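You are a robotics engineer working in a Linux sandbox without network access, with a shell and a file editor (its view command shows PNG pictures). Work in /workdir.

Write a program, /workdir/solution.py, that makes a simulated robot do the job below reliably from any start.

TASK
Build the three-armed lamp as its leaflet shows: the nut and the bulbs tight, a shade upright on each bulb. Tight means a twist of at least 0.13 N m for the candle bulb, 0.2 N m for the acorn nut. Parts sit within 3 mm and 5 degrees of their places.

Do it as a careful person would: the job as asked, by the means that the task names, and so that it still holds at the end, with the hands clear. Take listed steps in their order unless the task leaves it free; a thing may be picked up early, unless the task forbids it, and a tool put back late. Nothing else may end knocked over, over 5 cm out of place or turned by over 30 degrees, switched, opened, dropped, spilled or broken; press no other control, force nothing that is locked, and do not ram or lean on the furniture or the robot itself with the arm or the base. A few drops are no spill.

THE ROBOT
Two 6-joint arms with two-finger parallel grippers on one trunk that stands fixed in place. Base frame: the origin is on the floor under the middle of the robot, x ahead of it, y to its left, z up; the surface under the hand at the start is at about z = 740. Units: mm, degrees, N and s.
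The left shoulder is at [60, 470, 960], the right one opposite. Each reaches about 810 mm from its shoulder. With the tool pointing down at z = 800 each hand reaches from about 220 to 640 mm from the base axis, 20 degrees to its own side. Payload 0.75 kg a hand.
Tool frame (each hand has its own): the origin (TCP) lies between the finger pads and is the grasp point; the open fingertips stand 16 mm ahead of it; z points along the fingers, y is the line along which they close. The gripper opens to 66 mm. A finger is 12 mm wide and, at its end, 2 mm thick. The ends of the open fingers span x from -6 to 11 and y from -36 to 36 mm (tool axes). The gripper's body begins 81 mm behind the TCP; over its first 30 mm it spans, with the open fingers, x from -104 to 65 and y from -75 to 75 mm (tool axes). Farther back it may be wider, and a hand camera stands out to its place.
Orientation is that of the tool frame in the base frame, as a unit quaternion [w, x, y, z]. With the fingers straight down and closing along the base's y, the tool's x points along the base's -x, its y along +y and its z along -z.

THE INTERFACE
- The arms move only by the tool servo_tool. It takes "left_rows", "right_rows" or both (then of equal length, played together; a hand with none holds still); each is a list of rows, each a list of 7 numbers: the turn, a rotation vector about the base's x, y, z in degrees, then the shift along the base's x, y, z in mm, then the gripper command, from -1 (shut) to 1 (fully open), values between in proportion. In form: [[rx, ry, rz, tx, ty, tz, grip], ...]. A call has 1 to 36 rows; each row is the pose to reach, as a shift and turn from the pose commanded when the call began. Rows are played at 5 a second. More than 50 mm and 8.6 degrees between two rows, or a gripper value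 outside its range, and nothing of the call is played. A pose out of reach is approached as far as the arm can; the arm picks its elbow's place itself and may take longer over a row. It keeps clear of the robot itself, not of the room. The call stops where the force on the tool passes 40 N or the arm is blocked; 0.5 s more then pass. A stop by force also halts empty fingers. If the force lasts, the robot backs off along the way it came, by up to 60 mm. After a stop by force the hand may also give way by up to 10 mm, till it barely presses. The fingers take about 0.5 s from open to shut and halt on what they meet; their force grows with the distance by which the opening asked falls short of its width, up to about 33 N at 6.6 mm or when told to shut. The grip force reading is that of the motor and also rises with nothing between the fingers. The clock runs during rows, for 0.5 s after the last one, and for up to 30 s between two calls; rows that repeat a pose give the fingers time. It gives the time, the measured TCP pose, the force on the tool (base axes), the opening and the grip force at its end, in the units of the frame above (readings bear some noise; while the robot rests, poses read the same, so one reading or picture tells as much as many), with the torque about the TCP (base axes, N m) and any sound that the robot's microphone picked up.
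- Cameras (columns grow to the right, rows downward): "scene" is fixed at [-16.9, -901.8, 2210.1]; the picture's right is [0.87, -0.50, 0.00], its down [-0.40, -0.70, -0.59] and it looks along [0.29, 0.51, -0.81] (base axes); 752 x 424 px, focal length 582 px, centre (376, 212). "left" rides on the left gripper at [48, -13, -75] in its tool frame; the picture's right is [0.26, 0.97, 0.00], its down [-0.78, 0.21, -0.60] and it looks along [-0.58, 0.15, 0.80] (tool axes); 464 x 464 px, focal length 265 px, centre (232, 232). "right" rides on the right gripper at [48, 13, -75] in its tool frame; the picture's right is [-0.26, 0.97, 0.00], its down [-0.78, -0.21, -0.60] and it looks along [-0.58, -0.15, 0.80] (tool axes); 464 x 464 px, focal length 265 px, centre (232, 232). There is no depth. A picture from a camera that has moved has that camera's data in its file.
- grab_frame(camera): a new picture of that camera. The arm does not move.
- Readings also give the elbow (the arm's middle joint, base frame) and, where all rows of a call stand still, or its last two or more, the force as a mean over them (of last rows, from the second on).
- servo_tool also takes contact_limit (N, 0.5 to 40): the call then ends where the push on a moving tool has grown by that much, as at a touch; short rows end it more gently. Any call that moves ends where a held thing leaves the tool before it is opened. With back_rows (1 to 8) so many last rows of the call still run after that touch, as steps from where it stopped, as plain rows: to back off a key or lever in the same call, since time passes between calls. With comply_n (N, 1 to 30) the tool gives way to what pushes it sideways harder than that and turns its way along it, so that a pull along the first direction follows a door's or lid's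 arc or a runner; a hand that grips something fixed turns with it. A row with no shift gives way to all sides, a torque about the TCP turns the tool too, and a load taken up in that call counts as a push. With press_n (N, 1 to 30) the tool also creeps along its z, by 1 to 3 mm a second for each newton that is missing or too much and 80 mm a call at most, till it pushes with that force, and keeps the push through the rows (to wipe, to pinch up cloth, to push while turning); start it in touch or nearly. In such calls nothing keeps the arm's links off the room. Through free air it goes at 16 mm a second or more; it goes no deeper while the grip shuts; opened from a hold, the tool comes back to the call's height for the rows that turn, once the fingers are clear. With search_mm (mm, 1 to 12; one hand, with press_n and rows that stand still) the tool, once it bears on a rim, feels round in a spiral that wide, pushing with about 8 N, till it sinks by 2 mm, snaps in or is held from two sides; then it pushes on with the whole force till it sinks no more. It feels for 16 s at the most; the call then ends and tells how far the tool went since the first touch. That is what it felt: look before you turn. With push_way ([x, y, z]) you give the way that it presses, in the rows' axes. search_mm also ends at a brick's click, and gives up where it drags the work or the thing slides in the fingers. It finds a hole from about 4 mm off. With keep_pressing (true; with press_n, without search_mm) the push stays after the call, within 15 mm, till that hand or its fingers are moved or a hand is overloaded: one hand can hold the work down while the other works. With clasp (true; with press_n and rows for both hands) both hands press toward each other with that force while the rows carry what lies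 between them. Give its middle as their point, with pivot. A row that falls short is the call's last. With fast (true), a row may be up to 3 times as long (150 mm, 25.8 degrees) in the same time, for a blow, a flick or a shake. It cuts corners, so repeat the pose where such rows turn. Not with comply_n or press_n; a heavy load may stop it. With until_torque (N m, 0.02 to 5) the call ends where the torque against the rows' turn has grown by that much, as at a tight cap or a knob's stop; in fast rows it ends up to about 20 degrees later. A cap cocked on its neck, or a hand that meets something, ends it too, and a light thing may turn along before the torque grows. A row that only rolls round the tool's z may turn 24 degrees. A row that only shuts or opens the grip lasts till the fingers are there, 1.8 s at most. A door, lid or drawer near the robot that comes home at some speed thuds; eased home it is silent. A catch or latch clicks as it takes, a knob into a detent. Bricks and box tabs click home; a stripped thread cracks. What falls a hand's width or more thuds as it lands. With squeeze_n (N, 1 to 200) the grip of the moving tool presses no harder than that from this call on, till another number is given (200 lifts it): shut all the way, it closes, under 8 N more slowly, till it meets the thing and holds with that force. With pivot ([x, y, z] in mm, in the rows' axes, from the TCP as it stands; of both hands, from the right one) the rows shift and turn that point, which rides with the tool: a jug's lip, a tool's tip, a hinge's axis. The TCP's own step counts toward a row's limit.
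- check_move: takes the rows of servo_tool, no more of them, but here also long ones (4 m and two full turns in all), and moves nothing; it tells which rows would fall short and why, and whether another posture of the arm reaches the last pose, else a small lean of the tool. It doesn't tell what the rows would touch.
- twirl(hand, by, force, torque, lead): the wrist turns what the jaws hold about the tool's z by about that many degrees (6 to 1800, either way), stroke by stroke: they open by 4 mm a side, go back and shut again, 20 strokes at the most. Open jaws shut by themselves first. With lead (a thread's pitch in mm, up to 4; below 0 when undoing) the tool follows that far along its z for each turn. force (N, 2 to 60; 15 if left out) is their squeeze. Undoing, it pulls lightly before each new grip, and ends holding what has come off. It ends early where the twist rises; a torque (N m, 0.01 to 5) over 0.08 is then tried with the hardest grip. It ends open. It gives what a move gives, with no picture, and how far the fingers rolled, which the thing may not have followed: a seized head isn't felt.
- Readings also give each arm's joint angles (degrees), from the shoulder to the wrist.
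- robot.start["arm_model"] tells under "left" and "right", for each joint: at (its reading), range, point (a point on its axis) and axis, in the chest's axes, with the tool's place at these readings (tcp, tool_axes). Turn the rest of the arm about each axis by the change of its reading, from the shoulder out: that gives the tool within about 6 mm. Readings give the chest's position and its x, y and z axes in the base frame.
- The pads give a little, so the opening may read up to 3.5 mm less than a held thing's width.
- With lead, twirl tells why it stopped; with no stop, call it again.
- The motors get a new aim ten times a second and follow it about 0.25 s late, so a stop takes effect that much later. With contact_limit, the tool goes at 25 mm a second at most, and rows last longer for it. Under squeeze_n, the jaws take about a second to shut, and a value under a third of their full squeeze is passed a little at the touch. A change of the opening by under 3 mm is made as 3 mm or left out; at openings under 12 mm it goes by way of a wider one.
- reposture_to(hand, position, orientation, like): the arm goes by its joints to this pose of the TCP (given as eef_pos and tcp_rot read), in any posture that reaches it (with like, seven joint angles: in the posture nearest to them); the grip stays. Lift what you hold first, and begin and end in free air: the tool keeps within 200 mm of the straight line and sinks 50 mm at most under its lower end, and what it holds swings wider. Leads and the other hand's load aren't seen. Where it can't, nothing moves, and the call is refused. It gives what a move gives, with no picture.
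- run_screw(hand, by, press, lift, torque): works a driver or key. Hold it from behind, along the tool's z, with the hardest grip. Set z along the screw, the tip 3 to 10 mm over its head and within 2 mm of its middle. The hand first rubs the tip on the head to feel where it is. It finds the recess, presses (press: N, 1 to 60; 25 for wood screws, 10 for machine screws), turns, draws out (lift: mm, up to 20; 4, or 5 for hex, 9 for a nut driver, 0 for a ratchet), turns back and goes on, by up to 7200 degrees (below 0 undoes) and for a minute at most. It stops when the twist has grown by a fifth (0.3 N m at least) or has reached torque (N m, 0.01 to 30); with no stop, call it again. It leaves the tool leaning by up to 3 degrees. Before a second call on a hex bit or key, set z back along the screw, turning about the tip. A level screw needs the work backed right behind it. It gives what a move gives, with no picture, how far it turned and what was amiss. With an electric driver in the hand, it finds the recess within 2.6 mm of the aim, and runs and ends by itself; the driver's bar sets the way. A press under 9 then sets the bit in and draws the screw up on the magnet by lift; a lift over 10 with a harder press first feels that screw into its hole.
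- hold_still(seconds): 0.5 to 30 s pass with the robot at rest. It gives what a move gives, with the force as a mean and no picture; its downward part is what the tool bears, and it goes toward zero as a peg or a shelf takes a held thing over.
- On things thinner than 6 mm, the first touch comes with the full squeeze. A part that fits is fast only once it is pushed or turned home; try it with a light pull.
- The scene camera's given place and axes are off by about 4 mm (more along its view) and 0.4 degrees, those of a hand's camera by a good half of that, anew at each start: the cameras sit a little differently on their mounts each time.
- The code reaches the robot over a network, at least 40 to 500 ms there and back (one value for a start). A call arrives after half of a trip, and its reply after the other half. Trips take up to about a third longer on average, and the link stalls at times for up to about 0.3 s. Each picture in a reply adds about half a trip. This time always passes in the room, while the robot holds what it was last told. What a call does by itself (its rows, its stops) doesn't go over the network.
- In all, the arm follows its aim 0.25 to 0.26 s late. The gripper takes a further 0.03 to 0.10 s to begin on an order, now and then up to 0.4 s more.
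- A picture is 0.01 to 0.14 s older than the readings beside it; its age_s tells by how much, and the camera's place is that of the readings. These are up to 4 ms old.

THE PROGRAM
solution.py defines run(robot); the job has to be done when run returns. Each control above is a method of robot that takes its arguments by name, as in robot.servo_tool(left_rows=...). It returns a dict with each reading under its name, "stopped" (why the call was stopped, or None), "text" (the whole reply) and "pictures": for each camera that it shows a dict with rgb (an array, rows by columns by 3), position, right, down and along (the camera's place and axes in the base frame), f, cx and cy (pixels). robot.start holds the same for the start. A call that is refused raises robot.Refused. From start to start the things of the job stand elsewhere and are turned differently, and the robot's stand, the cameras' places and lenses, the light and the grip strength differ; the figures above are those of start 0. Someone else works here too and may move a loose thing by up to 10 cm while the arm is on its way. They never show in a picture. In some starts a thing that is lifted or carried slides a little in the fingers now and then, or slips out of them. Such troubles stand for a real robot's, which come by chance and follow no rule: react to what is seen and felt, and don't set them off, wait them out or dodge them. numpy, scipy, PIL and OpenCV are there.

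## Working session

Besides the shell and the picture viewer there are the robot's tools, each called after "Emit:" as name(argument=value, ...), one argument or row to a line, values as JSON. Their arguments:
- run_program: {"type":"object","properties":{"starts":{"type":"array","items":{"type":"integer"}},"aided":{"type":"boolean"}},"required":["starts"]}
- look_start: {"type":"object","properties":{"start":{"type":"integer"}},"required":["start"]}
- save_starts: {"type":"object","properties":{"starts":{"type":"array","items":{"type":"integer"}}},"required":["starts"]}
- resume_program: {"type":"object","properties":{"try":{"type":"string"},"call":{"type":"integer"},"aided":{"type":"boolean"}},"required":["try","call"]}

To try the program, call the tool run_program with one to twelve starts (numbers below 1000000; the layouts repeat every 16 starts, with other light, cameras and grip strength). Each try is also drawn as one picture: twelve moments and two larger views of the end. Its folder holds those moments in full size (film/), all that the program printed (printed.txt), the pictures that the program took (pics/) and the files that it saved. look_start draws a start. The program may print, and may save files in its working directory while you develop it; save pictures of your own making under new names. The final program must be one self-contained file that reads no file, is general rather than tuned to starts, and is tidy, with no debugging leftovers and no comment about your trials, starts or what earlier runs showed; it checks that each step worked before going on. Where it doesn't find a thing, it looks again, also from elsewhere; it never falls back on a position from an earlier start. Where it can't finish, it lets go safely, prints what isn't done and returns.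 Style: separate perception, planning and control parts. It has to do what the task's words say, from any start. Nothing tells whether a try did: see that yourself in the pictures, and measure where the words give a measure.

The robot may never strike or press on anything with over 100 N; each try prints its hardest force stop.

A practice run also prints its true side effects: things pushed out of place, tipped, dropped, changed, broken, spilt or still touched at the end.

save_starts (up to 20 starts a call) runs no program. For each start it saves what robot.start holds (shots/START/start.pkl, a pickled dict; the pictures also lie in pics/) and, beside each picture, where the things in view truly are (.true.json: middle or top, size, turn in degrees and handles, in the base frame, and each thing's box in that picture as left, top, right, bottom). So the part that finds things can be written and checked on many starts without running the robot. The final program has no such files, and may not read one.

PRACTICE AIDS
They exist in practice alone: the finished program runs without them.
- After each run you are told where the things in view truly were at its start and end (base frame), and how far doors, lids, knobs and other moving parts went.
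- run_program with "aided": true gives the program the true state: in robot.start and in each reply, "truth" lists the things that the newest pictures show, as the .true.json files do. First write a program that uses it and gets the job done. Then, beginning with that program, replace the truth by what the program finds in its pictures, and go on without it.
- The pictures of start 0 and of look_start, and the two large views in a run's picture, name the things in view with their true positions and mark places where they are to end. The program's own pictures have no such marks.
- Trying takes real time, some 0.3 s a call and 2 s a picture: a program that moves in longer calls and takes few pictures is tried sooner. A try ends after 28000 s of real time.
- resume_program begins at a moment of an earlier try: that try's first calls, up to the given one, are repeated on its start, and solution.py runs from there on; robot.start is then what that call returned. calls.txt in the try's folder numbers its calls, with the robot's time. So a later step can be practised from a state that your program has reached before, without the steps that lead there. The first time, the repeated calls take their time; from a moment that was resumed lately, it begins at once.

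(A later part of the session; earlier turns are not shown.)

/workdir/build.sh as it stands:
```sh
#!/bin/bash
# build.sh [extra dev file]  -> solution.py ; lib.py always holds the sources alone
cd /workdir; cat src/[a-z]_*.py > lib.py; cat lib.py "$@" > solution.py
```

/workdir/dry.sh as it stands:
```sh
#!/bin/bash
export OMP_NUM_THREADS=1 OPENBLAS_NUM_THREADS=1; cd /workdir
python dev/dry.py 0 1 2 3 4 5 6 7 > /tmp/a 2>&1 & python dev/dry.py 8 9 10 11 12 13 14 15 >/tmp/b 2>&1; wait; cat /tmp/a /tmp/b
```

```bash
cd /workdir && cat src/i_grasps.py
```

```text
# ======================================================================================
# Planning: grasps, hand-overs and viewpoints
# ======================================================================================

OPEN = 66.0
STAND_OFF = 55.0
LIFT = 45.0
FINGER_MIDDLE = 2.5
SIDE_OVERLAP = 60.0
PASSING = 7.0  # what a hand-over takes off a plan's score
SPINS = pose(R=about(Z, np.arange(0, 360, 15)))
ALOFT = pose(Z * 2000)

Grasp = collections.namedtuple("Grasp", "T width mounts give")


def pinches(place, tilts, depth):
    """Tool poses that close along a place's y, coming from its z side tilted towards its x side."""
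    ways = -heading(0, 90 - np.asarray(tilts, float))
    turns = np.concatenate([frame(ways, Y), frame(ways, -Y)])
    return place @ pose(R=turns) @ pose([-FINGER_MIDDLE, 0, -depth])


def opening_for(widths):
    return np.minimum(widths + 15, OPEN)


class Grasps:
    """The kinds of grasp on a part: tool poses in its frame, with widths, merits and whether they serve for mounting.

    For a round part each kind stands for all its spins about the part's axis. The jaws may shut by `give` more than a width.
    A part that has to stay upright is `sided`: it cannot be carried through a whole roll of the wrist, so each kind
    comes twice, once for either side of the roll's range.
    """

    def __init__(self, shape, *families, spins=SPINS, give=5.5, sided=False):
        self.spins, self.give = spins if shape.round else SPINS[:1], give
        self.poses = np.concatenate([family[0].reshape(-1, 4, 4) for family in families])
        columns = [np.concatenate([np.resize(family[k], family[0].size // 16) for family in families]) for k in (1, 2, 3)]
        part = [Thing(shape, ALOFT)]
        fits = hand_clearance(ALOFT @ self.poses, columns[0] + 3, part, 3) > 0
        for back in (0, 15, 30, 45):
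            fits &= hand_clearance(ALOFT @ self.poses @ pose(-Z * back), opening_for(columns[0]), part, 3) > 1.5
        kinds = np.repeat(np.nonzero(fits)[0], 1 + sided)
        self.poses, self.widths, self.merits, self.mounts = (column[kinds] for column in (self.poses, *columns))
        self.sides = np.resize([1, -1], len(kinds)) * sided

    def scores(self, space, parts, rise, kinds=slice(None)):
        """Scores for each of the part's poses, each spin and each kind."""
        tools = parts[..., None, None, :, :] @ self.spins[:, None] @ self.poses[kinds]
        scores = reach_scores(space, tools, self.widths[kinds], rise)
        return np.where(space.kinematics.solve(tools)[..., 5] * self.sides[kinds] < -SIDE_OVERLAP, -np.inf, scores)

    def one(self, spin, kind):
        return Grasp(self.spins[spin] @ self.poses[kind], self.widths[kind], self.mounts[kind], self.give)


@functools.cache
def grasps_of(shape):
    def across(height, width, depths):
        return [(pinches(pose(Z * height), range(0, 181, 15), depth), width, (depths[0] - depth) / 4, True) for depth in depths]

    if shape is COLUMN:
        return Grasps(shape, (SOCKETS[:, None] @ pinches(pose([2, 0, -11]), range(-30, 76, 15), 8), 18.1, 0.0, False),
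                      (SPINS[:, None] @ pinches(pose(Z * 108), range(0, 76, 15), 8), 7.8, -4.0, False))
    if shape is ARM:
        block_, bow = pose([4.5, 0, 7.5]), pose([66, 0, -26.6], about(Y, 90))
        return Grasps(shape, (pinches(block_, range(-30, 31, 15), 10.5), 13.1, 2.0, True),
                      *((HOLDER @ SPINS[:, None] @ pinches(pose(Z * 29), range(0, 136, 15), depth), 20.7, merit, False)
                        for depth, merit in ((5, 0.0), (9, -1.0))),
                      (bow @ SPINS[:, None] @ pinches(pose(), range(60, 121, 15), 11), 8.5, -4.0, False))
    if shape is SHADE:
        walls = {tilt: pose([25.4 - abs(tilt) / 50, tilt / 9, 73.6], about(Y, abs(tilt) / 10 - 17.5) @ about(Z, -90))
                 for tilt in range(-45, 46, 15)}
        return Grasps(shape, *((pinches(wall, [tilt], 4 + abs(tilt) / 11), 6.5, -(tilt / 30) ** 2, True) for tilt, wall in walls.items()),
                      spins=SPINS[[3, 4, 5, 11, 12, 13, 19, 20, 21]], sided=True)
    return Grasps(shape, *{
        COVER: across(5.5, 51.6, (12.5,)) + across(7, 51.6, (12.5,)),
        NUT: across(12, 24.5, (6, 9)),
        SLEEVE: across(23.9, 28, (7, 10)),
        BULB: across(43, 35.3, (2, 6, 9))}[shape])


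GIRTHS = {NUT: (13, 24.5, 6), SLEEVE: (23.9, 28, 11), BULB: (43, 35.3, 5)}  # height, width, and more width at 30 degrees askew


def odd_grasps(thing, space):
    """Fingertip grasps, only good for shifting, on a round part that is far off or hemmed in: askew or lengthwise."""
    (height, width, more), length = GIRTHS[thing.shape], 2 * thing.shape.middle[2]
    random, count = np.random.default_rng(4), 60000
    ways = heading(random.uniform(0, 360, count), np.degrees(np.arcsin(random.uniform(-1, -0.3, count))))
    turns = rot(thing.T).T @ frame(ways, np.cross(Z, ways)) @ about(Z, random.uniform(0, 360, count))
    skews = np.abs(90 - angle_between(turns[..., 1], Z))
    along = (skews > 80) & (length < 55)
    heights = np.where(along, length / 2, height + random.uniform(-3, 3, count))
    poses = pose(np.outer(heights, Z), turns) @ pose([-FINGER_MIDDLE, 0, -11.5])
    widths, merits = np.where(along, length + 1, width + more * skews / 30), -2 - np.where(along, 90 - skews, skews) / 10
    tools = thing.T @ poses
    joints = space.kinematics.solve(tools)
    rows = np.nonzero((along | (skews < 32)) & (np.abs(tools[:, 2, 1]) < 0.5) & (space.kinematics.room(joints) > 1))[0][:6000]
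    rows = np.append(rows[space.clearance(joints[rows], 2, opening_for(widths[rows])) > 0.5][:1000], 0)
    return Grasps(thing.shape, (poses[rows], widths[rows], merits[rows], False), spins=SPINS[:1], give=14)


def comfort(kinematics, tools):
    """A score for tool poses: far from the joints' ends, the wrist not turned over, and not leaning much."""
    joints, lean = kinematics.solve(tools), angle_between(axis_z(tools), -Z)
    return np.minimum(kinematics.room(joints), 12) / 3 - (lean / 45) ** 2 - 3 * ramp(np.abs(joints[..., 3]), 70, 150)


def stand_off(tools):
    """Where the hand waits before it goes in to these poses, and after it has let go."""
    return shifted(tools @ pose(-Z * STAND_OFF), Z * 15)


def reach_scores(space, tools, widths, rise):
    """Scores of tool poses that are entered or left with open fingers, and with shut ones from `rise` above."""
    flat, widths = tools.reshape(-1, 4, 4), np.broadcast_to(widths, tools.shape[:-2]).ravel()
    scores = np.full(len(flat), -np.inf)
    rows = np.nonzero((space.kinematics.room(space.kinematics.solve(flat)) > 1) & (axis_z(flat)[:, 2] < 0.3))[0]
    gaps = space.line_clearance(flat[rows], -axis_z(flat[rows]) * STAND_OFF, 4, opening=opening_for(widths[rows]))
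    rows, gaps = rows[gaps > 0.5], gaps[gaps > 0.5]
    gaps = np.minimum(gaps, space.clearance(space.kinematics.solve(stand_off(flat[rows])), 14, OPEN) - 6)
    gaps = np.minimum(gaps, space.line_clearance(flat[rows], Z * rise, 3, opening=widths[rows]))
    scores[rows] = np.where(gaps > 0.5, 3 * np.log(np.maximum(gaps, 0.5) / 8) + comfort(space.kinematics, flat[rows]), -np.inf)
    return scores.reshape(tools.shape[:-2])


def placing_scores(kinematics, shape, goals, things, rise):
    """For each goal and kind of grasp on a part, the score of the best way to mount the part there."""
    grasps = grasps_of(shape)
    scores = np.full((len(goals), len(grasps.poses)), -np.inf)
    scores[:, grasps.mounts] = grasps.scores(Space(kinematics, things, OPEN), goals, rise, grasps.mounts).max(1)
    return scores


def hardest_first(shape, parts, placings):
    """Merits for the goals: the most for the one that is hardest for the arm which is likely to mount the later parts."""
    middle = np.mean([part.middle for part in parts], 0)
    arms = sorted(placings, key=lambda arm: norm(arm.kinematics.shoulder - middle))
    ease = np.maximum(placings[arms[shape is ARM]].max(1), -3)
    return 1.5 * (ease.min() - ease)


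def burial(thing, things):
    """From 0 to 1, how surely a part would take one of the things with it as it is lifted."""
    lifted = shifted(thing.T, np.outer([10, 20, 30, LIFT], Z))
    return ramp(load_probe(thing.shape).clearance(lifted, things, 2).min(), 0, -3)


def lift_for(thing, things):
    """How far a part has to rise to come clear of what it lies in or sits on."""
    heights = np.array([LIFT, 65, 90])
    return heights[load_probe(thing.shape).clearance(shifted(thing.T, np.outer(heights, Z)), things, 6).argmax()]


def picking_scores(kinematics, thing, grasps, things, tried):
    """Scores for each spin and kind of grasp on a part where it lies; tool poses tried before count less."""
    scores = grasps.scores(Space(kinematics, things, OPEN), thing.T, lift_for(thing, things)) + grasps.merits
    for tool in tried:
        steps = difference(thing.T @ grasps.spins[:, None] @ grasps.poses, tool)
        scores -= 3 * ramp(norm(steps[..., :3]) + norm(steps[..., 3:]), 50, 10)
    return scores - 8 * burial(thing, things)


def passing_scores(shape, holding, width, wanted):
    """Scores for each spin and kind of the wanted grasps on a part, while another hand holds it and then lets go."""
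    grasps, giver = grasps_of(shape), ALOFT @ holding
    spins, kinds = np.nonzero(np.isfinite(np.tile(wanted, (len(grasps.spins), 1))))
    tools, gaps = ALOFT @ grasps.spins[spins] @ grasps.poses[kinds], np.full(len(kinds), 12.0)
    for back, opens in itertools.product((0, 25, STAND_OFF), ("taker", "giver")):
        rows, moved = gaps > 2, pose(-Z * back)
        if opens == "taker":
            gap = hand_clearance(tools[rows] @ moved, opening_for(grasps.widths[kinds[rows]]), hand_body(giver, width), 12)
        else:
            gap = hand_clearance(tools[rows], grasps.widths[kinds[rows]], hand_body(giver @ moved, opening_for(width)), 12)
        gaps[rows] = np.minimum(gaps[rows], gap)
    scores = np.full((len(grasps.spins), len(wanted)), -np.inf)
    scores[spins, kinds] = np.where(gaps > 2, wanted[kinds] + 3 * np.log(np.maximum(gaps, 2) / 12), -np.inf)
    return scores


def taking_scores(shape, own, givers):
    """How welcome each kind of grasp is to a hand that takes a part over: to mount it, or else to pass it back.

    `own` and `givers` are the two hands' placing scores.
    """
    grasps = grasps_of(shape)
    if np.isfinite(own).any() or np.isinf(givers).all() or shape.round:
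        return own + grasps.merits
    relays = np.where(grasps.mounts, -np.inf, grasps.merits) - PASSING
    return np.max([passing_scores(shape, grasps.poses[k], grasps.widths[k], relays + givers[k] + grasps.merits[k])[0]
                   for k in np.nonzero(np.isfinite(givers))[0]], 0)


def plan_pick(arms, thing, things, placings, tried):
    """Score, arm and grasp for picking a part up so that this arm can mount it, or else can pass it on."""
    grasps, best = grasps_of(thing.shape), (-np.inf, None, None)
    scores = {arm: picking_scores(arm.kinematics, thing, grasps, things, tried) for arm in arms}
    for arm in arms:
        totals = scores[arm] + placings[arm]
        if totals.max() > best[0]:
            best = totals.max(), arm, grasps.one(*np.unravel_index(totals.argmax(), totals.shape))
    for arm, other in (arms, arms[::-1]) if thing.shape is not SHADE else ():
        wanted = taking_scores(thing.shape, placings[other], placings[arm]) - PASSING
        for kind in np.argsort(-scores[arm].max(0))[:12 if thing.shape.round else 60]:
            if scores[arm][:, kind].max() + wanted.max() <= best[0]:
                break
            grasp = grasps.one(scores[arm][:, kind].argmax(), kind)
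            total = scores[arm][:, kind].max() + passing_scores(thing.shape, grasp.T, grasp.width, wanted).max()
            if total > best[0]:
                best = total, arm, grasp
    return best


def plan_shift(arms, thing, things, places, tried):
    """Score, arm, grasp and place for carrying a part to one of these places, of which the first are best."""
    best, options = (-np.inf, None, None, None), [(arm, grasps_of(thing.shape)) for arm in arms]
    if thing.shape in GIRTHS:
        options += [(arm, odd_grasps(thing, Space(arm.kinematics, things, OPEN))) for arm in arms]
    for arm, grasps in options if len(places) else ():
        scores = picking_scores(arm.kinematics, thing, grasps, things, tried)
        for spin, kind in zip(*np.unravel_index(np.argsort(-scores, axis=None)[:25], scores.shape)):
            if scores[spin, kind] + 4 <= best[0]:
                break
            grasp = grasps.one(spin, kind)
            totals = reach_scores(Space(arm.kinematics, things, OPEN), places @ grasp.T, grasp.width, LIFT)
            totals += scores[spin, kind] - np.linspace(0, 3, len(places))
            if totals.max() > best[0]:
                best = totals.max(), arm, grasp, places[totals.argmax()]
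    return best


def handy_places(shape, places, things, placings):
    """Those places from which an arm could take a part straight to its seat, by the arms' placing scores; best first."""
    grasps, scores = grasps_of(shape), np.full(len(places), -np.inf)
    for arm, placing in placings.items():
        kinds = np.argsort(-placing)[:min(16, np.isfinite(placing).sum())]
        totals = grasps.scores(Space(arm.kinematics, things, OPEN), places, LIFT, kinds) + placing[kinds]
        scores = np.maximum(scores, totals.max((1, 2), initial=-np.inf))
    return places[np.argsort(-scores)[:np.isfinite(scores).sum()]]


def plan_place(arm, holding, goals, things, rise, merits=0.0):
    """The best of the goals, spun as need be, at which the arm can put a load that it holds at that tool pose; or None."""
    goals = goals[:, None] @ (SPINS if arm.load.shape.round else SPINS[:1])
    tools = goals @ holding
    scores = reach_scores(Space(arm.kinematics, things, OPEN), tools, arm.opening, rise) + np.reshape(merits, (-1, 1))
    joints = np.nan_to_num(arm.kinematics.solve(tools))
    scores -= travel(joints, arm.joints) / 600
    if arm.load.shape in MOST_LEAN:
        scores -= 20 * ramp(np.abs(joints[..., 5] - arm.joints[5]), 150, 260)
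    return goals.reshape(-1, 4, 4)[scores.argmax()] if np.isfinite(scores).any() else None


WOUND_BACK = -160.0


def plan_thread_grip(arms, point, things):
    """The arm that can best turn something about the plumb line through a point: with its tool pose and stand-off."""
    best = -np.inf, None
    for arm in arms:
        kinematics = arm.kinematics
        tool = pose(point, frame(-Z, Y))
        tool = tool @ pose(R=about(Z, WOUND_BACK - np.nan_to_num(kinematics.solve(tool)[5]) * kinematics.signs[5]))
        joints = kinematics.solve(np.array([tool, kinematics.backed(tool, STAND_OFF + 10)]))
        room = kinematics.room(joints)
        if room[0] > best[0] and room[0] > 0 and Space(kinematics, things, OPEN).clearance(joints)[1] > 6:
            best = room[0], (arm, tool, joints[1])
    return best[1]


def viewpoints(camera, space, start, points, screens, others, distance, lowest):
    """Joint angles from which the camera sees some points well past the screens, best first.

    `others` are places that they have been seen from; a view from another side is worth more.
    """
    random, target, count = np.random.default_rng(2), points.mean(0), 2500
    sights = -heading(random.uniform(0, 360, count), random.uniform(lowest, 75, count))
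    eyes = target - sights * distance * random.uniform(0.9, 1.8, (count, 1))
    aims = frame(sights, random.normal(size=(count, 3)) * 0.7 - Z) @ turn(random.uniform([-20, -12, 0], [0, 12, 0], (count, 3)))
    joints = camera.kinematics.solve(pose(eyes, aims) @ inverse(camera.mount))
    costs = travel(joints, start) / 400 + 4 * norm(eyes - target) / distance + ramp(camera.kinematics.room(joints), 10, 3)
    for other in others:
        costs += 4 * np.abs(dot(sights, unit(target - other))) ** 3
    rows = np.nonzero(camera.kinematics.room(joints) > 3)[0]
    rows = rows[np.argsort(costs[rows])]
    rows = rows[space.clearance(joints[rows]) > space.MARGIN - 1][:70]
    costs = costs[rows] + [9 * hidden(points, eye, screens).mean() for eye in eyes[rows]]
    return joints[rows[np.argsort(costs)]]


def hand_overs(giver, taker, things, table, wanted):
    """Ways to pass the giver's load on, best first: the giver's joints and the taker's grasp.

    `wanted` scores the kinds of grasp for the taker.
    """
    load, grasps = giver.load, grasps_of(giver.load.shape)
    merits = passing_scores(load.shape, inverse(load.T), giver.opening, wanted)
    spins, kinds = np.unravel_index(np.argsort(-merits, axis=None)[:min(24, np.isfinite(merits).sum())], merits.shape)

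    random = np.random.default_rng(3)
    middles = random.uniform([280, -200, 850], [540, 200, 1080], (9000, 3))
    poses = pose(middles, Rotation.random(len(middles), random_state=random).as_matrix()) @ pose(-load.shape.middle)
    joints = giver.kinematics.solve(poses @ inverse(load.T))
    scores = np.minimum(giver.kinematics.room(joints), 20) / 5 - middles[:, 2] / 80 - travel(joints, giver.joints) / 500
    scores -= 3 * ramp(table.distance(middles), -70, 0) + 3 * ramp(np.abs(joints[:, 3]), 70, 150)
    usable = giver.kinematics.room(joints) > 6
    usable[usable] = Space(giver.kinematics, things, giver.opening, load).clearance(joints[usable], 30) > 28
    poses, joints, scores = poses[usable], joints[usable], scores[usable]

    tools = poses[:, None] @ grasps.spins[spins] @ grasps.poses[kinds]
    near, far = (taker.kinematics.solve(tools @ pose(-Z * back)) for back in (0, STAND_OFF))
    room = np.minimum(taker.kinematics.room(near), taker.kinematics.room(far))
    totals = scores[:, None] + merits[spins, kinds] + np.minimum(room, 20) / 5 - 3 * ramp(np.abs(near[..., 3]), 70, 150)
    totals[~((room > 6) & (np.abs(near - far).max(-1) < 40))] = -np.inf
    for i, j in zip(*np.unravel_index(np.argsort(-totals, axis=None)[:min(300, np.isfinite(totals).sum())], totals.shape)):
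        ends, grasp = np.array([near[i, j], far[i, j]]), grasps.one(spins[j], kinds[j])
        retreat = giver.kinematics.solve(giver.kinematics.tool(joints[i]) @ pose(-Z * STAND_OFF))
        body = arm_body(giver.kinematics, joints[i], giver.opening)
        if (Space(taker.kinematics, things, OPEN).clearance(ends).min() > 20
                and Space(taker.kinematics, body, opening_for(grasp.width)).clearance(ends).min() > 2
                and Space(giver.kinematics, things, OPEN).clearance(retreat[None])[0] > 15
                and np.abs(retreat - joints[i]).max() < 40):
            yield joints[i], grasp
```

```bash
cd /workdir && ./build.sh dev/h.py && (nohup ./dry.sh > /tmp/dry.out 2>&1 &) ; cat src/t_job.py src/s_mounting.py
```

```text
# ======================================================================================
# The job
# ======================================================================================

class Job:
    """Works through the leaflet; what comes next always follows from what is on the lamp."""

    def __init__(self, robot):
        self.cell = Cell(robot)
        self.site = None  # where the column is to stand
        self.tight = []  # the parts that have been screwed tight
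        self.shifted = []  # the parts that have been carried to another place on the table, once for each time
        self.relayed = []  # the shades that have been moved on from one bulb to another
        self.placings = {}  # for each arm, how well it can mount the next part with each kind of grasp
        self.upset = True  # the hands and the things have to be seen to before going on

    @property
    def column(self):
        return self.cell.column

    @property
    def loose(self):
        lamp = self.column.family
        return [thing for thing in self.cell.things if thing.shape not in STANDING and thing not in lamp]

    def places_for(self, part, shoulders=SHOULDERS, count=14):
        site = self.column.T if self.site is None else self.site
        return spare_places(part, self.cell.besides(part), self.cell.table, self.column.T, site, shoulders, count)

    def shift_one(self, parts, placings=None):
        """Carry one of these parts to a free place, a handy one if placing scores are given; returns whether it did."""
        cell, plans = self.cell, []
        for part in (part for part in parts if self.shifted.count(part) < 3):
            if placings:
                places = self.places_for(part, [arm.kinematics.shoulder[:2] for arm in placings], 30)
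                places = handy_places(part.shape, places, cell.besides(part), placings)
            else:
                places = self.places_for(part)
            plans.append((*plan_shift(cell.arms, part, cell.besides(part), places, cell.tried), part))
        score, arm, grasp, place, part = max(plans, key=lambda plan: plan[0], default=[None] * 5)
        if arm is None:
            return False
        note("fetch", part.shape.name, part.middle, arm.hand, "scores", np.array([p[0] for p in plans]), "width", grasp.width, "lean", angle_between(axis_z(part.T @ grasp.T), -Z), "shift to", pos(place))
        self.shifted.append(part)
        pick_up(cell, arm, part, grasp)
        put_down(cell, arm, place)
        return True

    def stand_column(self):
        """One move towards having the column and the parts in reach, with room round it; returns whether one was needed."""
        cell, column, loose = self.cell, self.column, self.loose
        fixed = cell.besides(column, *loose)
        if self.site is None:
            self.site = choose_site(column, fixed, loose, cell.table)
        if self.site is None:
            raise Mishap("no place was found to build the lamp")
        there = norm(pos(column.T) - pos(self.site)) < 25 and thread_reach(column.T) < FARTHEST_THREAD
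        site = column.T if there else self.site
        if self.shift_one([part for part in loose if in_the_way(part, column.T, site) or out_of_reach(cell.arms, part, fixed, site)]):
            return True
        if not there:
            haul(cell, column, site)
        return not there

    def fit_one(self, step, parts):
        """Put the handiest of these parts at a free seat, or clear what lies on it; returns whether there was a way."""
        cell, seats, rise = self.cell, step.free_seats(self.column), step.depth + 22
        goals = np.array([anchor.T @ seat for anchor, seat in seats])
        goals = np.vstack([goals, goals @ SLEEVE.flip]) if step.shape is SLEEVE else goals
        placings = {arm: placing_scores(arm.kinematics, step.shape, goals, cell.besides(*parts), rise) for arm in cell.arms}
        merits = hardest_first(step.shape, parts, placings)
        self.placings = {arm: (scores + merits[:, None]).max(0) for arm, scores in placings.items()}
        plans = [(*plan_pick(cell.arms, part, cell.besides(part), self.placings, cell.tried), part) for part in parts]
        score, arm, grasp, part = max(plans, key=lambda plan: plan[0])
        if arm is None or self.shift_one([other for other in self.loose if other is not part and burial(part, [other]) > 0.7]):
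            return arm is not None
        note("fetch", part.shape.name, part.middle, arm.hand, "scores", np.array([p[0] for p in plans]), "width", grasp.width, "lean", angle_between(axis_z(part.T @ grasp.T), -Z), "tilt", angle_between(axis_z(grasp.T), -Z), np.array([p.max() for p in self.placings.values()]))
        self.relayed += [part] * (part not in self.loose)
        self.dismount(part)
        arm, goal = fetch(cell, arm, part, grasp, goals, merits, rise)
        if axis_z(goal)[2] < 0:
            goal, arm.load.T = goal @ SLEEVE.flip, arm.load.T @ SLEEVE.flip
        anchor, _ = min(seats, key=lambda pair: norm(pos(pair[0].T @ pair[1]) - pos(goal)))
        mount(cell, arm, step, anchor, inverse(anchor.T) @ goal)
        return True

    def dismount(self, part):
        """Count a part as loose again."""
        for anchor in self.cell.things:
            anchor.riders = [rider for rider in anchor.riders if rider is not part]

    def add_part(self, step):
        """Mount one part of a step, or else make that easier.

        A shade that only the other hand can take to its seat goes there by way of a nearer seat.
        """
        parts = [part for part in self.loose if part.shape is step.shape]
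        if not parts:
            raise Mishap(f"no {step.shape.name} was found")
        if self.fit_one(step, parts):
            return
        able = {arm: scores for arm, scores in self.placings.items() if np.isfinite(scores).any()}
        relays = [part for part in self.column.family if part.shape is step.shape is SHADE and part not in self.relayed]
        near = [other for other in self.loose if other not in parts
                and min(other.distance(apply(part.T, part.shape.points), 70).min() for part in parts) < 70]
        if not (len(able) == 1 and relays and self.fit_one(step, relays)
                or self.shift_one(parts, able) or self.shift_one(near) or self.shift_one(parts)):
            raise Mishap(f"no grasp was found for the {step.shape.name}")

    def next_move(self):
        """Do the next thing that the lamp lacks; returns whether it lacked any."""
        column = self.column
        if not column.riders and self.stand_column():
            return True
        for step in STEPS:
            for anchor, part in [(anchor, part) for anchor in column.family for part in anchor.riders]:
                if part.shape is step.shape and step.thread and part not in self.tight:
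                    tighten(self.cell, part, step, anchor)
                    self.tight.append(part)
                    return True
            if step.free_seats(column):
                self.add_part(step)
                return True
        return False

    def review(self):
        """Look the finished lamp over: each shade must still sit upright on its bulb."""
        cell = self.cell
        for bulb, shade in [(bulb, shade) for bulb in self.column.family if bulb.shape is BULB for shade in bulb.riders]:
            cell.spots = [shade.middle]
            pictures = look_at(cell, shade.middle, 2)
            if pictures and not inspect(cell, shade, STEPS[-1], bulb, STEPS[-1].seats[0], pictures):
                self.dismount(shade)
                raise Mishap("a shade no longer sits on its bulb")

    def take_bearings(self):
        """Look again; parts on a thread that are not tight yet count as mounted, like any other, if found at a free seat."""
        for thing in self.cell.things:
            if thing.shape in (NUT, BULB) and thing not in self.tight:
                self.dismount(thing)
        look_again(self.cell)
        for step in STEPS:
            for (anchor, seat), part in itertools.product(step.free_seats(self.column), self.loose):
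                if part.shape is step.shape and step.is_seated(part.T, anchor.T @ seat, 1.3):
                    anchor.riders.append(part)

    def free_hands(self):
        """After a mishap: back both hands off, and put down what they still hold."""
        cell = self.cell
        for arm in cell.arms:
            if arm.load and arm.load.shape is COLUMN:
                let_go(cell, arm)
            elif arm.load:
                check_hold(cell, arm)
            if not arm.load:
                arm.open_to(opening_for(arm.opening))
            goal = cell.space(arm).retreat(arm.joints)
            if goal is not None:
                arm.slide(goal, 0.25)
        for arm in cell.arms:
            if arm.load:
                self.unload(arm)

    def unload(self, arm):
        """Put an arm's load on the table: as it lay before, or else as low as the hand can hold it."""
        cell, held = self.cell, arm.carried
        leans = [turn_onto(axis_z(arm.tool), way) for way in -heading(np.arange(0, 360, 45), 40)] + [np.eye(3)]
        ways = [arm.source] + [Thing(held.shape, pose(pos(held.T), lean @ rot(held.T))) for lean in leans]
        for lying in sorted(ways, key=lambda way: resting_height(way) - 12 * (way is arm.source)):
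            place = plan_place(arm, inverse(arm.load.T), self.places_for(lying), cell.things, LIFT)
            if place is not None:
                spots = cell.spots
                put_down(cell, arm, place)
                cell.spots += spots
                return
        raise Mishap(f"no place was found to put the {held.shape.name} down")

    def undone(self):
        """What the lamp still lacks, in words."""
        lamp = [part for thing in self.cell.things if thing.shape is COLUMN for part in thing.family]
        wants = []
        for step in STEPS:
            total = sum(group.get(step.shape, 0) for group in STOCK)
            done = sum(part.shape is step.shape and (not step.thread or part in self.tight) for part in lamp)
            if done < total:
                wants.append(f"{total - done} x {step.shape.name}")
        return wants

    def work(self):
        """Go on until the lamp is whole, or until the mishaps show that it will not be."""
        in_a_row = 0
        for _ in range(120):
            try:
                if self.upset:
                    self.free_hands()
                    self.take_bearings()
                    self.upset = False
                mark(self)
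                if not self.next_move():
                    self.review()
                    break
                in_a_row = 0
            except Exception as mishap:
                print(f"Trying again: {mishap}")
                note("MISHAP", mishap, trace=True)
                self.upset, in_a_row = True, in_a_row + 1
                if in_a_row == 6:
                    break

    def stand_clear(self):
        """End with both hands empty and away from the lamp."""
        moves = [self.free_hands] * self.upset + [functools.partial(self.cell.park, arm) for arm in self.cell.arms]
        for move in moves:
            try:
                move()
            except Exception as mishap:
                print(f"While standing clear: {mishap}")


def run(robot):
    job = Job(robot)
    job.work()
    job.stand_clear()
    wants = job.undone()
    print("Not done: " + ", ".join(wants) if wants else "The lamp is built.")


# ======================================================================================
# Skills: seating a part, and screwing it tight
# ======================================================================================

EXTRA_TWIST = 0.09  # N m over what a thread needs


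def line_up(cell, arm, step, anchor, seat):
    """Hold the load just over its seat, judged from pictures of both.

    Returns the seat by the arm's readings, or None if the load sits in the hand such that the arm cannot take it there.
    """
    viewer, hover = cell.other(arm), Z * (step.depth + 5)
    seated = anchor.T @ seat @ inverse(arm.load.T)
    ahead = arm.kinematics.solve(np.array([shifted(seated, hover + Z * 17), shifted(seated, hover / 2), seated, stand_off(seated)]))
    cell.go(arm, *ahead)
    cell.spots = [pos(anchor.T @ seat)]
    points = pos(anchor.T @ seat) + np.outer(step.depth + np.array([-12, 1, 10, 22, 35]), Z)
    eyes, watching = [pos(arm.camera.place(arm.joints))], False
    for leeway in (1, 1, 1, 1.2, 1.4, 1.7):
        if not watching:
            if not cell.view(viewer, points, eyes, ahead, anchor):
                cell.park(viewer)
            eyes.append(pos(viewer.camera.place(viewer.joints)))
        pictures = measure_load(cell, arm)
        watching = cell.locate(anchor, pictures)
        if not watching and len(eyes) > 2:
            raise Mishap("the lamp is not where it was")
        if watching:
            target = arm.tool @ inverse(pictures[0].tool) @ anchor.T @ seat
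            error = step.misfit(arm.carried.T, shifted(target, hover))
            note("   lined", error)
            goal = shifted(target, hover) @ inverse(arm.load.T)
            if arm.kinematics.room(arm.kinematics.solve(shifted(goal, np.array([Z * 2, -hover])))).min() < -2:
                return None
            if (np.abs(error) < step.aim * leeway).all():
                return target
            arm.glide(shifted(goal, Z * 2), 0.25)
            arm.settle(goal, pos(arm.load.T), (1.0, 0.8, 2.0))
    raise Mishap(f"the {step.shape.name} could not be lined up")


def lower(cell, arm, step, anchor, seat, target):
    """Take the lined-up load down and press it home; returns whether the pictures show it seated."""
    def tool_at(height):
        return shifted(target, Z * height) @ inverse(arm.load.T)

    if step.force:
        arm.settle(tool_at(step.depth + 4), pos(arm.load.T), (1.0, 0.6, 2.0), 3)
        arm.slide(tool_at(max(step.depth - 3, 0)), 0.12)
        arm.press(step.force, int(step.depth / 2.5) + 5)
        note("   pressed", step.misfit(arm.carried.T, target))
        if step.misfit(arm.carried.T, target)[2] > 3:
            arm.press(step.force, int(step.depth / 2.5) + 5, search_mm=3)
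            note("   searched", step.misfit(arm.carried.T, target))
    else:
        arm.slide(tool_at(step.depth / 2), 0.2)
        arm.slide(tool_at(4), 0.12)
        arm.settle(tool_at(1), tolerance=(2.0, 1.5, 2.0), tries=4)
    pictures = measure_load(cell, arm)
    cell.locate(anchor, pictures)
    note("   lowered", step.misfit(pictures[0].tool @ arm.load.T, anchor.T @ seat))
    return step.is_seated(pictures[0].tool @ arm.load.T, anchor.T @ seat, 1.1 if step.force else 2.0)


def set_upright(part, seat):
    """Take a part to be at its seat, spun as it is."""
    part.move_to(pose(pos(seat), turn_onto(axis_z(part.T), axis_z(seat)) @ rot(part.T)))


def inspect(cell, part, step, anchor, seat, pictures):
    """Whether the pictures show a part at its seat in the anchor."""
    cell.locate(anchor, pictures)
    set_upright(part, anchor.T @ seat)
    found = cell.refit(part, pictures, (3, 3), (10, 6, 3.5, 2, 2))
    note("   inspect", step.misfit(part.T, anchor.T @ seat))
    if not (found and step.is_seated(part.T, anchor.T @ seat)):
        return False
    if part.shape.round:
        set_upright(part, anchor.T @ seat)
    return True


def mount(cell, arm, step, anchor, seat):
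    """Put an arm's load at its seat in the anchor, and let it go there."""
    for _ in range(4):
        target = line_up(cell, arm, step, anchor, seat)
        if target is not None:
            if lower(cell, arm, step, anchor, seat, target):
                break
            arm.glide(shifted(arm.tool, Z * (step.depth + 15 - step.misfit(arm.carried.T, target)[2])), 0.25)
        goal = plan_place(arm, inverse(arm.load.T), (anchor.T @ seat)[None], cell.things, step.depth + 22)
        seat = seat if goal is None else inverse(anchor.T) @ goal
    else:
        raise Mishap(f"the {step.shape.name} does not go into its place")
    part = let_go(cell, arm)
    arm.open_to(OPEN)
    if not inspect(cell, part, step, anchor, seat, [cell.snap(hand) for hand in cell.arms]):
        raise Mishap(f"the {step.shape.name} did not stay in its place")
    anchor.riders.append(part)


def wind_back(arm):
    """Roll the open hand back for a new stroke; returns the twist that the wrist's friction alone shows."""
    if arm.pinned:
        arm.bear_down(0)
    arm.pin()
    arm.roll(WOUND_BACK - 6 - arm.rolled)
    arm.roll(6, 3)
    return arm.twist


def stroke(arm, thread, idle):
    """Roll on till the wrist's end, till the thread is tight or till the fingers slide off; returns the highest twist borne."""
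    peak, end, narrowest = 0.0, -WOUND_BACK, arm.opening - 2.6
    arm.bear_down(5)
    while arm.rolled < end - 10 and arm.opening > narrowest:
        if not arm.roll(min(end - arm.rolled, 160), 8, until_torque=0.08) and arm.twist - idle < 0.12:
            continue
        twists = [0.0]
        while len(twists) < 30 and arm.rolled < end + 8 and arm.opening > narrowest:
            if arm.roll(1.6, 0.8):
                raise Mishap(f"the {arm.hand} hand was stopped as it turned")
            twists.append(arm.twist - idle)
            peak = max(peak, np.mean(twists[-2:]))
            slipping = len(twists) > 10 and max(twists[-10:]) < max(twists[:-10]) + 0.01
            if peak > thread.twist + EXTRA_TWIST or slipping and peak > 0.1 or len(twists) > 7 and peak < 0.08:
                break
        note("   twists", np.array(twists), "idle", idle, "rolled", arm.rolled)
        if peak > 0.11:
            break
    return peak


def sight_thread(cell, arm, part):
    """Locate the lamp round a part; returns the pictures, and the pose that takes what they show to the arm's readings."""
    pictures = [cell.snap(arm), cell.snap(cell.other(arm))]
    if not cell.locate(part, pictures):
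        raise Mishap("the lamp is not where it was")
    return pictures, arm.tool @ inverse(pictures[0].tool)


def tighten(cell, part, step, anchor):
    """Screw a part down from above, stroke by stroke, till it bears the full twist."""
    thread, name = step.thread, part.shape.name
    home, waist = step.seats[0] @ pose(-Z * thread.length), pose(Z * thread.height)
    plan = plan_thread_grip(cell.arms, pos(part.T @ waist), cell.things)
    if plan is None:
        raise Mishap(f"the {name} cannot be reached from above")
    arm, tool, wait = plan
    viewer = cell.other(arm)
    ahead = arm.kinematics.solve(tool @ pose(R=about(Z, np.arange(0, 330, 40))))
    arm.open_to(OPEN)
    cell.go(arm, wait, *ahead)
    cell.spots = [part.middle]
    if not cell.view(viewer, part.middle + np.outer([-8, 0, 8], Z), [pos(arm.camera.place(arm.joints))], ahead, part, 170):
        cell.park(viewer)
    pictures, to_readings = sight_thread(cell, arm, part)
    if not cell.refit(part, pictures, (1.5, 2.5)):
        raise Mishap(f"the {name} is not on its thread")
    note("tighten", name, arm.hand, step.misfit(part.T, anchor.T @ step.seats[0]))
    go_round(arm, pose(pos(to_readings @ part.T @ waist), rot(tool)), OPEN)
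    firm, idles = 0, []
    for _ in range(int(thread.length / thread.pitch * 1.2) + 6):
        arm.open_to(OPEN)
        idles.append(wind_back(arm))
        _, to_readings = sight_thread(cell, arm, part)
        arm.open_to(opening_for(thread.width))
        arm.settle(pose(pos(to_readings @ part.T @ waist), rot(tool)), tolerance=(1.5, 1.0, 2.0), tries=5)
        arm.shut(200)
        if arm.opening < thread.width - 7:
            raise Mishap(f"the {name} is not on its thread")
        twist = stroke(arm, thread, np.mean(idles))
        firm += twist > 1.25 * thread.twist
        left = step.misfit(part.T, anchor.T @ home)[2] - thread.pitch * (arm.rolled - WOUND_BACK) / 360
        set_upright(part, anchor.T @ home @ pose(Z * max(left, 0)))
        note("   stroke", twist, "idle", np.mean(idles), "left", left, "w", arm.opening)
        if twist > thread.twist + EXTRA_TWIST or firm == 2:
            break
    withdraw(arm, OPEN)
    if not inspect(cell, part, step, anchor, home, [cell.snap(arm), cell.snap(viewer)]) or not firm:
        raise Mishap(f"the {name} did not come tight on its seat")
```

```bash
cd /workdir && cat src/r_handling.py src/q_looking.py src/p_cell.py
```

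```text
# ======================================================================================
# Skills: taking, passing on and putting down
# ======================================================================================

SQUEEZE = {COLUMN: 200, ARM: 200, COVER: 25, NUT: 25, SLEEVE: 14, BULB: 14, SHADE: 10}
PIVOTS = [nudged(pose(), np.array(step, float)) for step in
          ([0, 14, 0, 0, 0, 0], [0, -14, 0, 0, 0, 0], [10, 0, 0, 0, 0, 0], [-10, 0, 0, 0, 0, 0], [0, 30, 0, 0, 0, 0],
           [0, -30, 0, 0, 0, 0], [0, 0, 0, 0, 0, 7], [0, 0, 0, 7, 0, 0], [0, 0, 0, -7, 0, 0])]


def withdraw(arm, opening):
    arm.open_to(opening)
    arm.load = None
    arm.glide(arm.kinematics.backed(arm.tool, STAND_OFF))


def go_round(arm, tool, width):
    """From the stand-off, bring the open fingers round something that wide; returns whether they got there."""
    arm.open_to(opening_for(width))
    entry = arm.kinematics.backed(tool, 24)
    arm.glide(entry)
    arm.settle(entry, tolerance=(2.0, 2.0, 3.0), tries=3)
    arm.glide(tool @ pose(-Z * 2), 0.25)
    miss = arm.settle(tool, tolerance=(1.5, 1.4, 1.2))
    note("   around", miss, difference(arm.tool, tool))
    return miss < 3


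def take(arm, thing, T, grasp):
    """Shut the hand on a thing that is at T by the arm's own readings."""
    if go_round(arm, T @ grasp.T, grasp.width):
        arm.shut(SQUEEZE[thing.shape])
    note("   shut", difference(arm.tool, T @ grasp.T), "width", grasp.width, arm.opening)
    if not max(grasp.width - grasp.give, 2.5) < arm.opening < grasp.width + 3.5:
        withdraw(arm, opening_for(grasp.width))
        raise Mishap(f"the {arm.hand} hand did not get its grip")
    in_hand = inverse(arm.tool) @ T
    arm.load, arm.source = Thing(thing.shape, shifted(in_hand, -Y * (in_hand @ grasp.T)[1, 3])), thing
    arm.held = arm.opening


def grip(cell, arm, thing, grasp):
    """Take hold of a thing where it stands, after a close look at it."""
    arm.open_to(OPEN)
    cell.go(arm, *arm.kinematics.solve(np.array([stand_off(thing.T @ grasp.T), thing.T @ grasp.T])))
    cell.spots = [thing.middle]
    picture = cell.snap(arm)
    if not cell.refit(thing, [picture], (2, 2, 3, 2, 2, 0.7)):
        raise Mishap(f"the {thing.shape.name} is not where it was")
    cell.tried.append(thing.T @ grasp.T)
    take(arm, thing, arm.tool @ inverse(picture.tool) @ thing.T, grasp)
    cell.things.remove(thing)


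def pick_up(cell, arm, part, grasp):
    grip(cell, arm, part, grasp)
    arm.glide(shifted(arm.tool, Z * lift_for(part, cell.things)), 0.3)


def let_go(cell, arm):
    """Open the hand and draw it back; returns what it held, among the things again."""
    thing = arm.source
    thing.move_to(arm.carried.T)
    cell.things.append(thing)
    cell.spots = [thing.middle]
    withdraw(arm, opening_for(arm.opening))
    return thing


def check_hold(cell, arm):
    """Feel whether the hand still holds its load; if not, keep clear of where that may be until it has been looked for."""
    arm.shut(SQUEEZE[arm.load.shape])
    if arm.opening > max(0.8 * arm.held - 4, 2.0):
        return
    thing, last = arm.source, arm.carried
    if norm(last.middle - thing.middle) > 100:
        thing.move_to(last.T)
    cell.things.append(thing)
    cell.spots = [thing.middle, np.append(last.middle[:2], TABLE_Z + 20)]
    arm.load, cell.wary = None, True


def measure_load(cell, arm):
    """Fit the pose of an arm's load in its hand to a picture from each hand; returns the pictures."""
    pictures = [cell.snap(arm), cell.snap(cell.other(arm))]
    carriers, shape = [pictures[0].tool] * 2, arm.load.shape
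    screens = cell.things + hand_body(arm.tool, arm.opening)
    fit = fit_pose(arm.load, pictures, screens, (6, 4), carriers=carriers)
    if fit.share < 0.6:
        starts = [fit.T] + [pivot @ arm.load.T for pivot in PIVOTS] + [arm.load.T @ shape.flip] * (shape is BULB)
        fit = best_fit(arm.load, starts, pictures, screens, (8, 5), carriers)
    note("   load", shape.name, difference(fit.T, arm.load.T), fit.shares, fit.counts, pictures=pictures, things=[Thing(shape, carriers[0] @ fit.T)])
    if fit.share < 0.3:
        raise Mishap(f"the {shape.name} does not sit in the hand as it should")
    arm.load.T = fit.T
    return pictures


def hand_over(cell, giver, wanted):
    """Pass the giver's load to the other hand, in one of the wanted grasps; returns that grasp."""
    taker, shape = cell.other(giver), giver.load.shape
    joints, grasp = next(hand_overs(giver, taker, cell.things, cell.table, wanted), (None, None))
    if grasp is None:
        raise Mishap(f"no way was found to pass the {shape.name} to the {taker.hand} hand")
    note("hand over", shape.name, "to", taker.hand, pos(giver.kinematics.tool(joints)), grasp.width, grasp.mounts)
    cell.go(giver, joints)
    points = apply(giver.carried.T, shape.points[:6])
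    cell.view(taker, points, [pos(giver.camera.place(giver.joints))], distance=170, lowest=-30)
    measure_load(cell, giver)
    cell.go(taker, taker.kinematics.solve(giver.carried.T @ grasp.T @ pose(-Z * STAND_OFF)))
    own, seen = measure_load(cell, giver)
    take(taker, giver.source, taker.tool @ inverse(seen.tool) @ own.tool @ giver.load.T, grasp)
    withdraw(giver, opening_for(giver.opening))
    cell.park(giver)
    return grasp


def fetch(cell, arm, part, grasp, goals, merits, rise):
    """Pick a part up, and pass it on till a hand holds it as one of the goals needs; returns that arm and goal."""
    pick_up(cell, arm, part, grasp)
    for _ in range(4):
        for holding in (inverse(arm.load.T), grasp.T) if grasp.mounts else ():
            goal = plan_place(arm, holding, goals, cell.things, rise, merits)
            if goal is not None:
                return arm, goal
        placings = [(placing_scores(hand.kinematics, part.shape, goals, cell.things, rise) + merits[:, None]).max(0)
                    for hand in (cell.other(arm), arm)]
        grasp, arm = hand_over(cell, arm, taking_scores(part.shape, *placings)), cell.other(arm)
    raise Mishap(f"no way was found to put the {part.shape.name} in its place")


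def put_down(cell, arm, goal):
    """Set the load gently on the table, and see where it has come to rest."""
    cell.go(arm, *arm.kinematics.solve(shifted(goal, np.outer([LIFT, 0], Z)) @ inverse(arm.load.T)))
    arm.glide(shifted(goal, Z * 7) @ inverse(arm.load.T), 0.3)
    arm.settle(shifted(goal, Z * 3) @ inverse(arm.load.T), tolerance=(2.0, 4.0, 1.5))
    arm.press(2, 3)
    thing = let_go(cell, arm)
    arm.open_to(OPEN)
    if not cell.refit(thing, [cell.snap(arm)], (3, 3, 6, 5, 5, 1), (9, 6, 4, 2, 2)):
        raise cell.lose(thing)


def haul(cell, column, site):
    """Slide the heavy column towards its site, and see where it has got to."""
    plan = plan_haul(cell.arms, column, cell.besides(column), site)
    if plan is None:
        raise Mishap("no grasp was found to slide the column")
    arm, grasp, poses = plan
    note("haul", arm.hand, grasp.width, pos(poses[0]), pos(poses[-1]), "site", pos(site), difference(site, column.T))
    cell.park(cell.other(arm))
    grip(cell, arm, column, grasp)
    arm.haul(poses @ inverse(poses[0]) @ arm.tool, unit(pos(poses[-1]) - pos(poses[0])) * 11 + Z * 6)
    let_go(cell, arm)
    column.move_to(levelled(column.T))
    arm.open_to(OPEN)
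    pictures = [cell.snap(arm)]
    for viewer in (cell.other(arm), arm):
        if cell.view(viewer, column.middle, [pos(picture.T) for picture in pictures], subject=column, distance=190):
            pictures.append(cell.snap(viewer))
    seen = verify(column, pictures, cell.besides(column))
    note("hauled", difference(seen.T, column.T), "to site", difference(site, seen.T), seen.quality, pictures=pictures, things=[seen])
    if seen.quality < 0.45:
        raise Mishap("the column is not where it was slid to")
    column.move_to(seen.T)


# ======================================================================================
# Skills: looking over the table
# ======================================================================================

SURVEY = np.array([[35, 15, 83, 35, 81, 14], [42, 5, 99, 14, 68, 74], [38, 33, 63, -23, 49, 156],
                   [5, 42, 47, 31, 77, 157], [-19, 32, 58, 27, 81, 147], [-29, 32, 76, 67, 86, 45],
                   [40, -18, 120, -19, 90, -47], [8, -26, 138, -21, 69, -84]], float)


def survey(cell):
    """Pictures of the whole table from both hands; the first ones also calibrate the arms."""
    pictures = []
    for joints, arm in itertools.product(SURVEY, cell.arms):
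        arm.open_to(OPEN)
        if Space(arm.kinematics, cell.things, OPEN).clearance(joints[None])[0] > 20:
            cell.go(arm, joints)
            pictures.append(cell.snap(arm))
    if cell.backdrop is None:
        cell.calibration.solve(pictures)
        cell.backdrop = Backdrop(pictures)
        cell.things = [cell.backdrop.leaflet]
        note("calibration", cell.calibration.values.round(1))
    return pictures


def look_at(cell, spot, count):
    """Pictures of a spot from several sides, by the nearer hand."""
    arm = min(cell.arms, key=lambda arm: norm(arm.kinematics.shoulder - spot))
    if norm(pos(cell.other(arm).tool) - spot) < 330:
        cell.park(cell.other(arm))
    pictures = []
    for _ in range(count):
        if cell.view(arm, spot, [pos(picture.T) for picture in pictures], distance=230, lowest=35):
            pictures.append(cell.snap(arm))
    note("look at", spot, len(pictures))
    return pictures


def recheck(cell, pictures):
    """Update the things that the pictures show, and forget the loose parts that have gone."""
    mounted = [rider for thing in cell.things for rider in thing.family[1:]]
    for thing in cell.besides(*mounted):
        others, views = cell.besides(*thing.family), best_views(thing, pictures)
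        if thing.shape is LEAFLET or sum(len(Sighting(thing, view, others).points) > 25 for view in views) < 2:
            continue
        seen = verify(thing, pictures, others)
        note("recheck", thing.shape.name, thing.middle, seen.middle - thing.middle, "q", seen.quality)
        if seen.quality < 0.45 and thing.shape is COLUMN:
            seen = (find(COLUMN, 1, Votes(pictures, cell.backdrop, others), pictures, others) + [seen])[0]
        if seen.quality > 0.45:
            turns = pose(R=about(Z, np.arange(0, 360, STANDING.get(thing.shape, 360))))
            thing.move_to(min(seen.T @ turns, key=lambda T: norm(difference(T, thing.T)[:3])))
        elif thing.shape not in STANDING:
            cell.lose(thing)


def search(cell, pictures):
    """Find the missing things in the pictures, looking closer at what is doubtful; returns whether all are there."""
    settled, visited = cell.things, []
    hints = [Thing(step.shape, anchor.T @ seat) for lamp in cell.things if lamp.shape is COLUMN and lamp.riders
             for step in STEPS for anchor, seat in step.free_seats(lamp)]
    for _ in range(4):
        cell.things = take_stock(pictures, cell.backdrop, settled, hints)
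        note("stock", [(t.shape.name, t.middle.round().tolist(), round(float(t.quality), 2)) for t in cell.things if t not in settled])
        short = [k for k, group in enumerate(STOCK) if lacking(group, cell.things)]
        spots = [thing.middle for thing in cell.things if not is_sure(thing)]
        if short:
            spots = cell.spots + Votes(pictures, cell.backdrop, cell.things).leftovers(len(visited) + 2) + spots
        count = len(visited)
        for spot in spots:
            if len(visited) < count + 3 and all(norm(spot - other) > 60 for other in visited):
                visited.append(spot)
                pictures = pictures + look_at(cell, spot, 3)
        if len(visited) == count:
            break
        later = [shape for group in STOCK[min(short, default=9) + 1:] for shape in group]
        settled = [thing for thing in cell.things if thing in settled or is_sure(thing) and thing.shape not in later]
    for thing in cell.things:
        thing.quality = 1.0
    return not any(lacking(group, cell.things) for group in STOCK)


def look_again(cell):
    """Bring the things up to date: first round the spots where something happened, then everywhere."""
    cell.wary = True
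    spots, cell.spots = cell.spots, []
    pictures = []
    for k, spot in enumerate(spots):
        if all(norm(spot - other) > 60 for other in spots[:k]):
            pictures += look_at(cell, spot, 4)
    recheck(cell, pictures)
    if not pictures or not search(cell, pictures):
        pictures = survey(cell)
        recheck(cell, pictures)
        search(cell, pictures)
    cell.wary, cell.spots = False, []


# ======================================================================================
# Control: two arms among the things on the table
# ======================================================================================

PARKED = np.array([20, -25, 125, 0, 70, 0.0])
UNSEEN = Thing(Shape("unseen", [box(DARK, (150, 900), (-750, 750), (TABLE_Z, TABLE_Z + 120))], gap=400.0), pose())


class Cell:
    """The two arms, and what is known of the things on the table."""

    def __init__(self, robot):
        self.arms = [Arm(robot, hand) for hand in HANDS]
        self.calibration = Calibration({arm.hand: arm.camera for arm in self.arms})
        self.backdrop, self.things = None, []
        self.wary = True  # something may be on the table that is not among the things
        self.spots = []  # places where something may have changed
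        self.tried = []  # tool poses at which a grip was tried

    @property
    def table(self):
        return self.backdrop.table if self.backdrop else None

    @property
    def column(self):
        for thing in self.things:
            if thing.shape is COLUMN:
                return thing
        raise Mishap("the column was not found")

    def other(self, arm):
        return self.arms[arm is self.arms[0]]

    def besides(self, *things):
        return [thing for thing in self.things if thing not in things]

    def space(self, arm, extra=()):
        things = self.things + self.other(arm).body + [UNSEEN] * self.wary + list(extra)
        return Space(arm.kinematics, things, arm.opening, arm.load, self.table)

    def go(self, arm, goal, *further):
        """Move an arm to joint angles round everything; the other arm makes room for these and the further ones."""
        other, goals = self.other(arm), np.array([goal, *further])
        if arm.kinematics.room(goal) < -2:
            raise Mishap(f"the {arm.hand} arm cannot reach that far")
        against, alone = (Space(arm.kinematics, things, arm.opening, arm.load).clearance(goals) for things in (other.body, []))
        if (against < alone).any() and not other.load:
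            self.park(other)
        path = self.space(arm).path(arm.joints, goal)
        if path is None and not other.load:
            self.park(other)
            path = self.space(arm).path(arm.joints, goal)
        if path is None or not arm.follow(path, 0.6 if arm.load else 1.0):
            raise Mishap(f"no way was found for the {arm.hand} arm")

    def park(self, arm):
        goal = np.append(PARKED[:5], np.clip(arm.joints[5], -90, 90))
        path = self.space(arm).path(arm.joints, goal) if travel(arm.joints, goal) > 40 else None
        if path:
            arm.follow(path)

    def view(self, arm, points, eyes=(), ahead=(), subject=None, distance=150.0, lowest=12.0):
        """Take an empty hand to where its camera sees the points, from another side than these eyes did.

        It keeps clear of the other arm, also at its joint angles `ahead`. Returns whether there is such a place.
        """
        other = self.other(arm)
        arm.open_to(OPEN)
        space = self.space(arm, [thing for joints in ahead for thing in arm_body(other.kinematics, joints, OPEN)])
        screens = self.besides(subject) + arm_body(other.kinematics, other.joints, other.opening)
        for goal in viewpoints(arm.camera, space, arm.joints, np.reshape(points, (-1, 3)), screens, eyes, distance, lowest)[:3]:
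            path = self.space(arm).path(arm.joints, goal)
            if path and arm.follow(path):
                return True
        return False

    def snap(self, arm):
        picture = arm.picture()
        if self.calibration.grain:
            self.calibration.register(picture)
        return picture

    def screens(self, *things):
        """What may hide these things: the other things and the hands."""
        return self.besides(*things) + [thing for arm in self.arms for thing in arm.body]

    def refit(self, thing, pictures, slack, reaches=(6, 4, 2, 2)):
        """Bring a thing's pose up to date from fresh pictures; returns whether they show it there."""
        screens = self.screens(*thing.family)
        fit = fit_pose(thing, pictures, screens, slack, reaches)
        seen = rated(thing, fit, pictures, screens)
        note("refit", thing.shape.name, difference(fit.T, thing.T), fit.shares, fit.counts, "q", seen.quality, pictures=pictures, things=[seen])
        if seen.quality > 0.3:
            thing.move_to(fit.T)
        return seen.quality > 0.3

    def locate(self, part, pictures):
        """Refit the whole lamp, and then the branch with this part, which has play in its socket; returns whether it was seen."""
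        lamp = self.column
        lamp.move_to(levelled(lamp.T))
        found = self.refit(lamp, pictures, (0.6, 0.6, 3, 3, 3, 1), (8, 5, 3, 2, 2))
        for branch in lamp.riders:
            if branch.shape is ARM and part in branch.family:
                found = self.refit(branch, pictures, (0.7, 0.7, 1, 2, 2, 1))
        return found

    def lose(self, thing):
        """Forget where a loose part is, and look for it before going on."""
        self.spots.append(thing.middle)
        self.things, self.wary = self.besides(thing), True
        return Mishap(f"the {thing.shape.name} is not where it should be")
```

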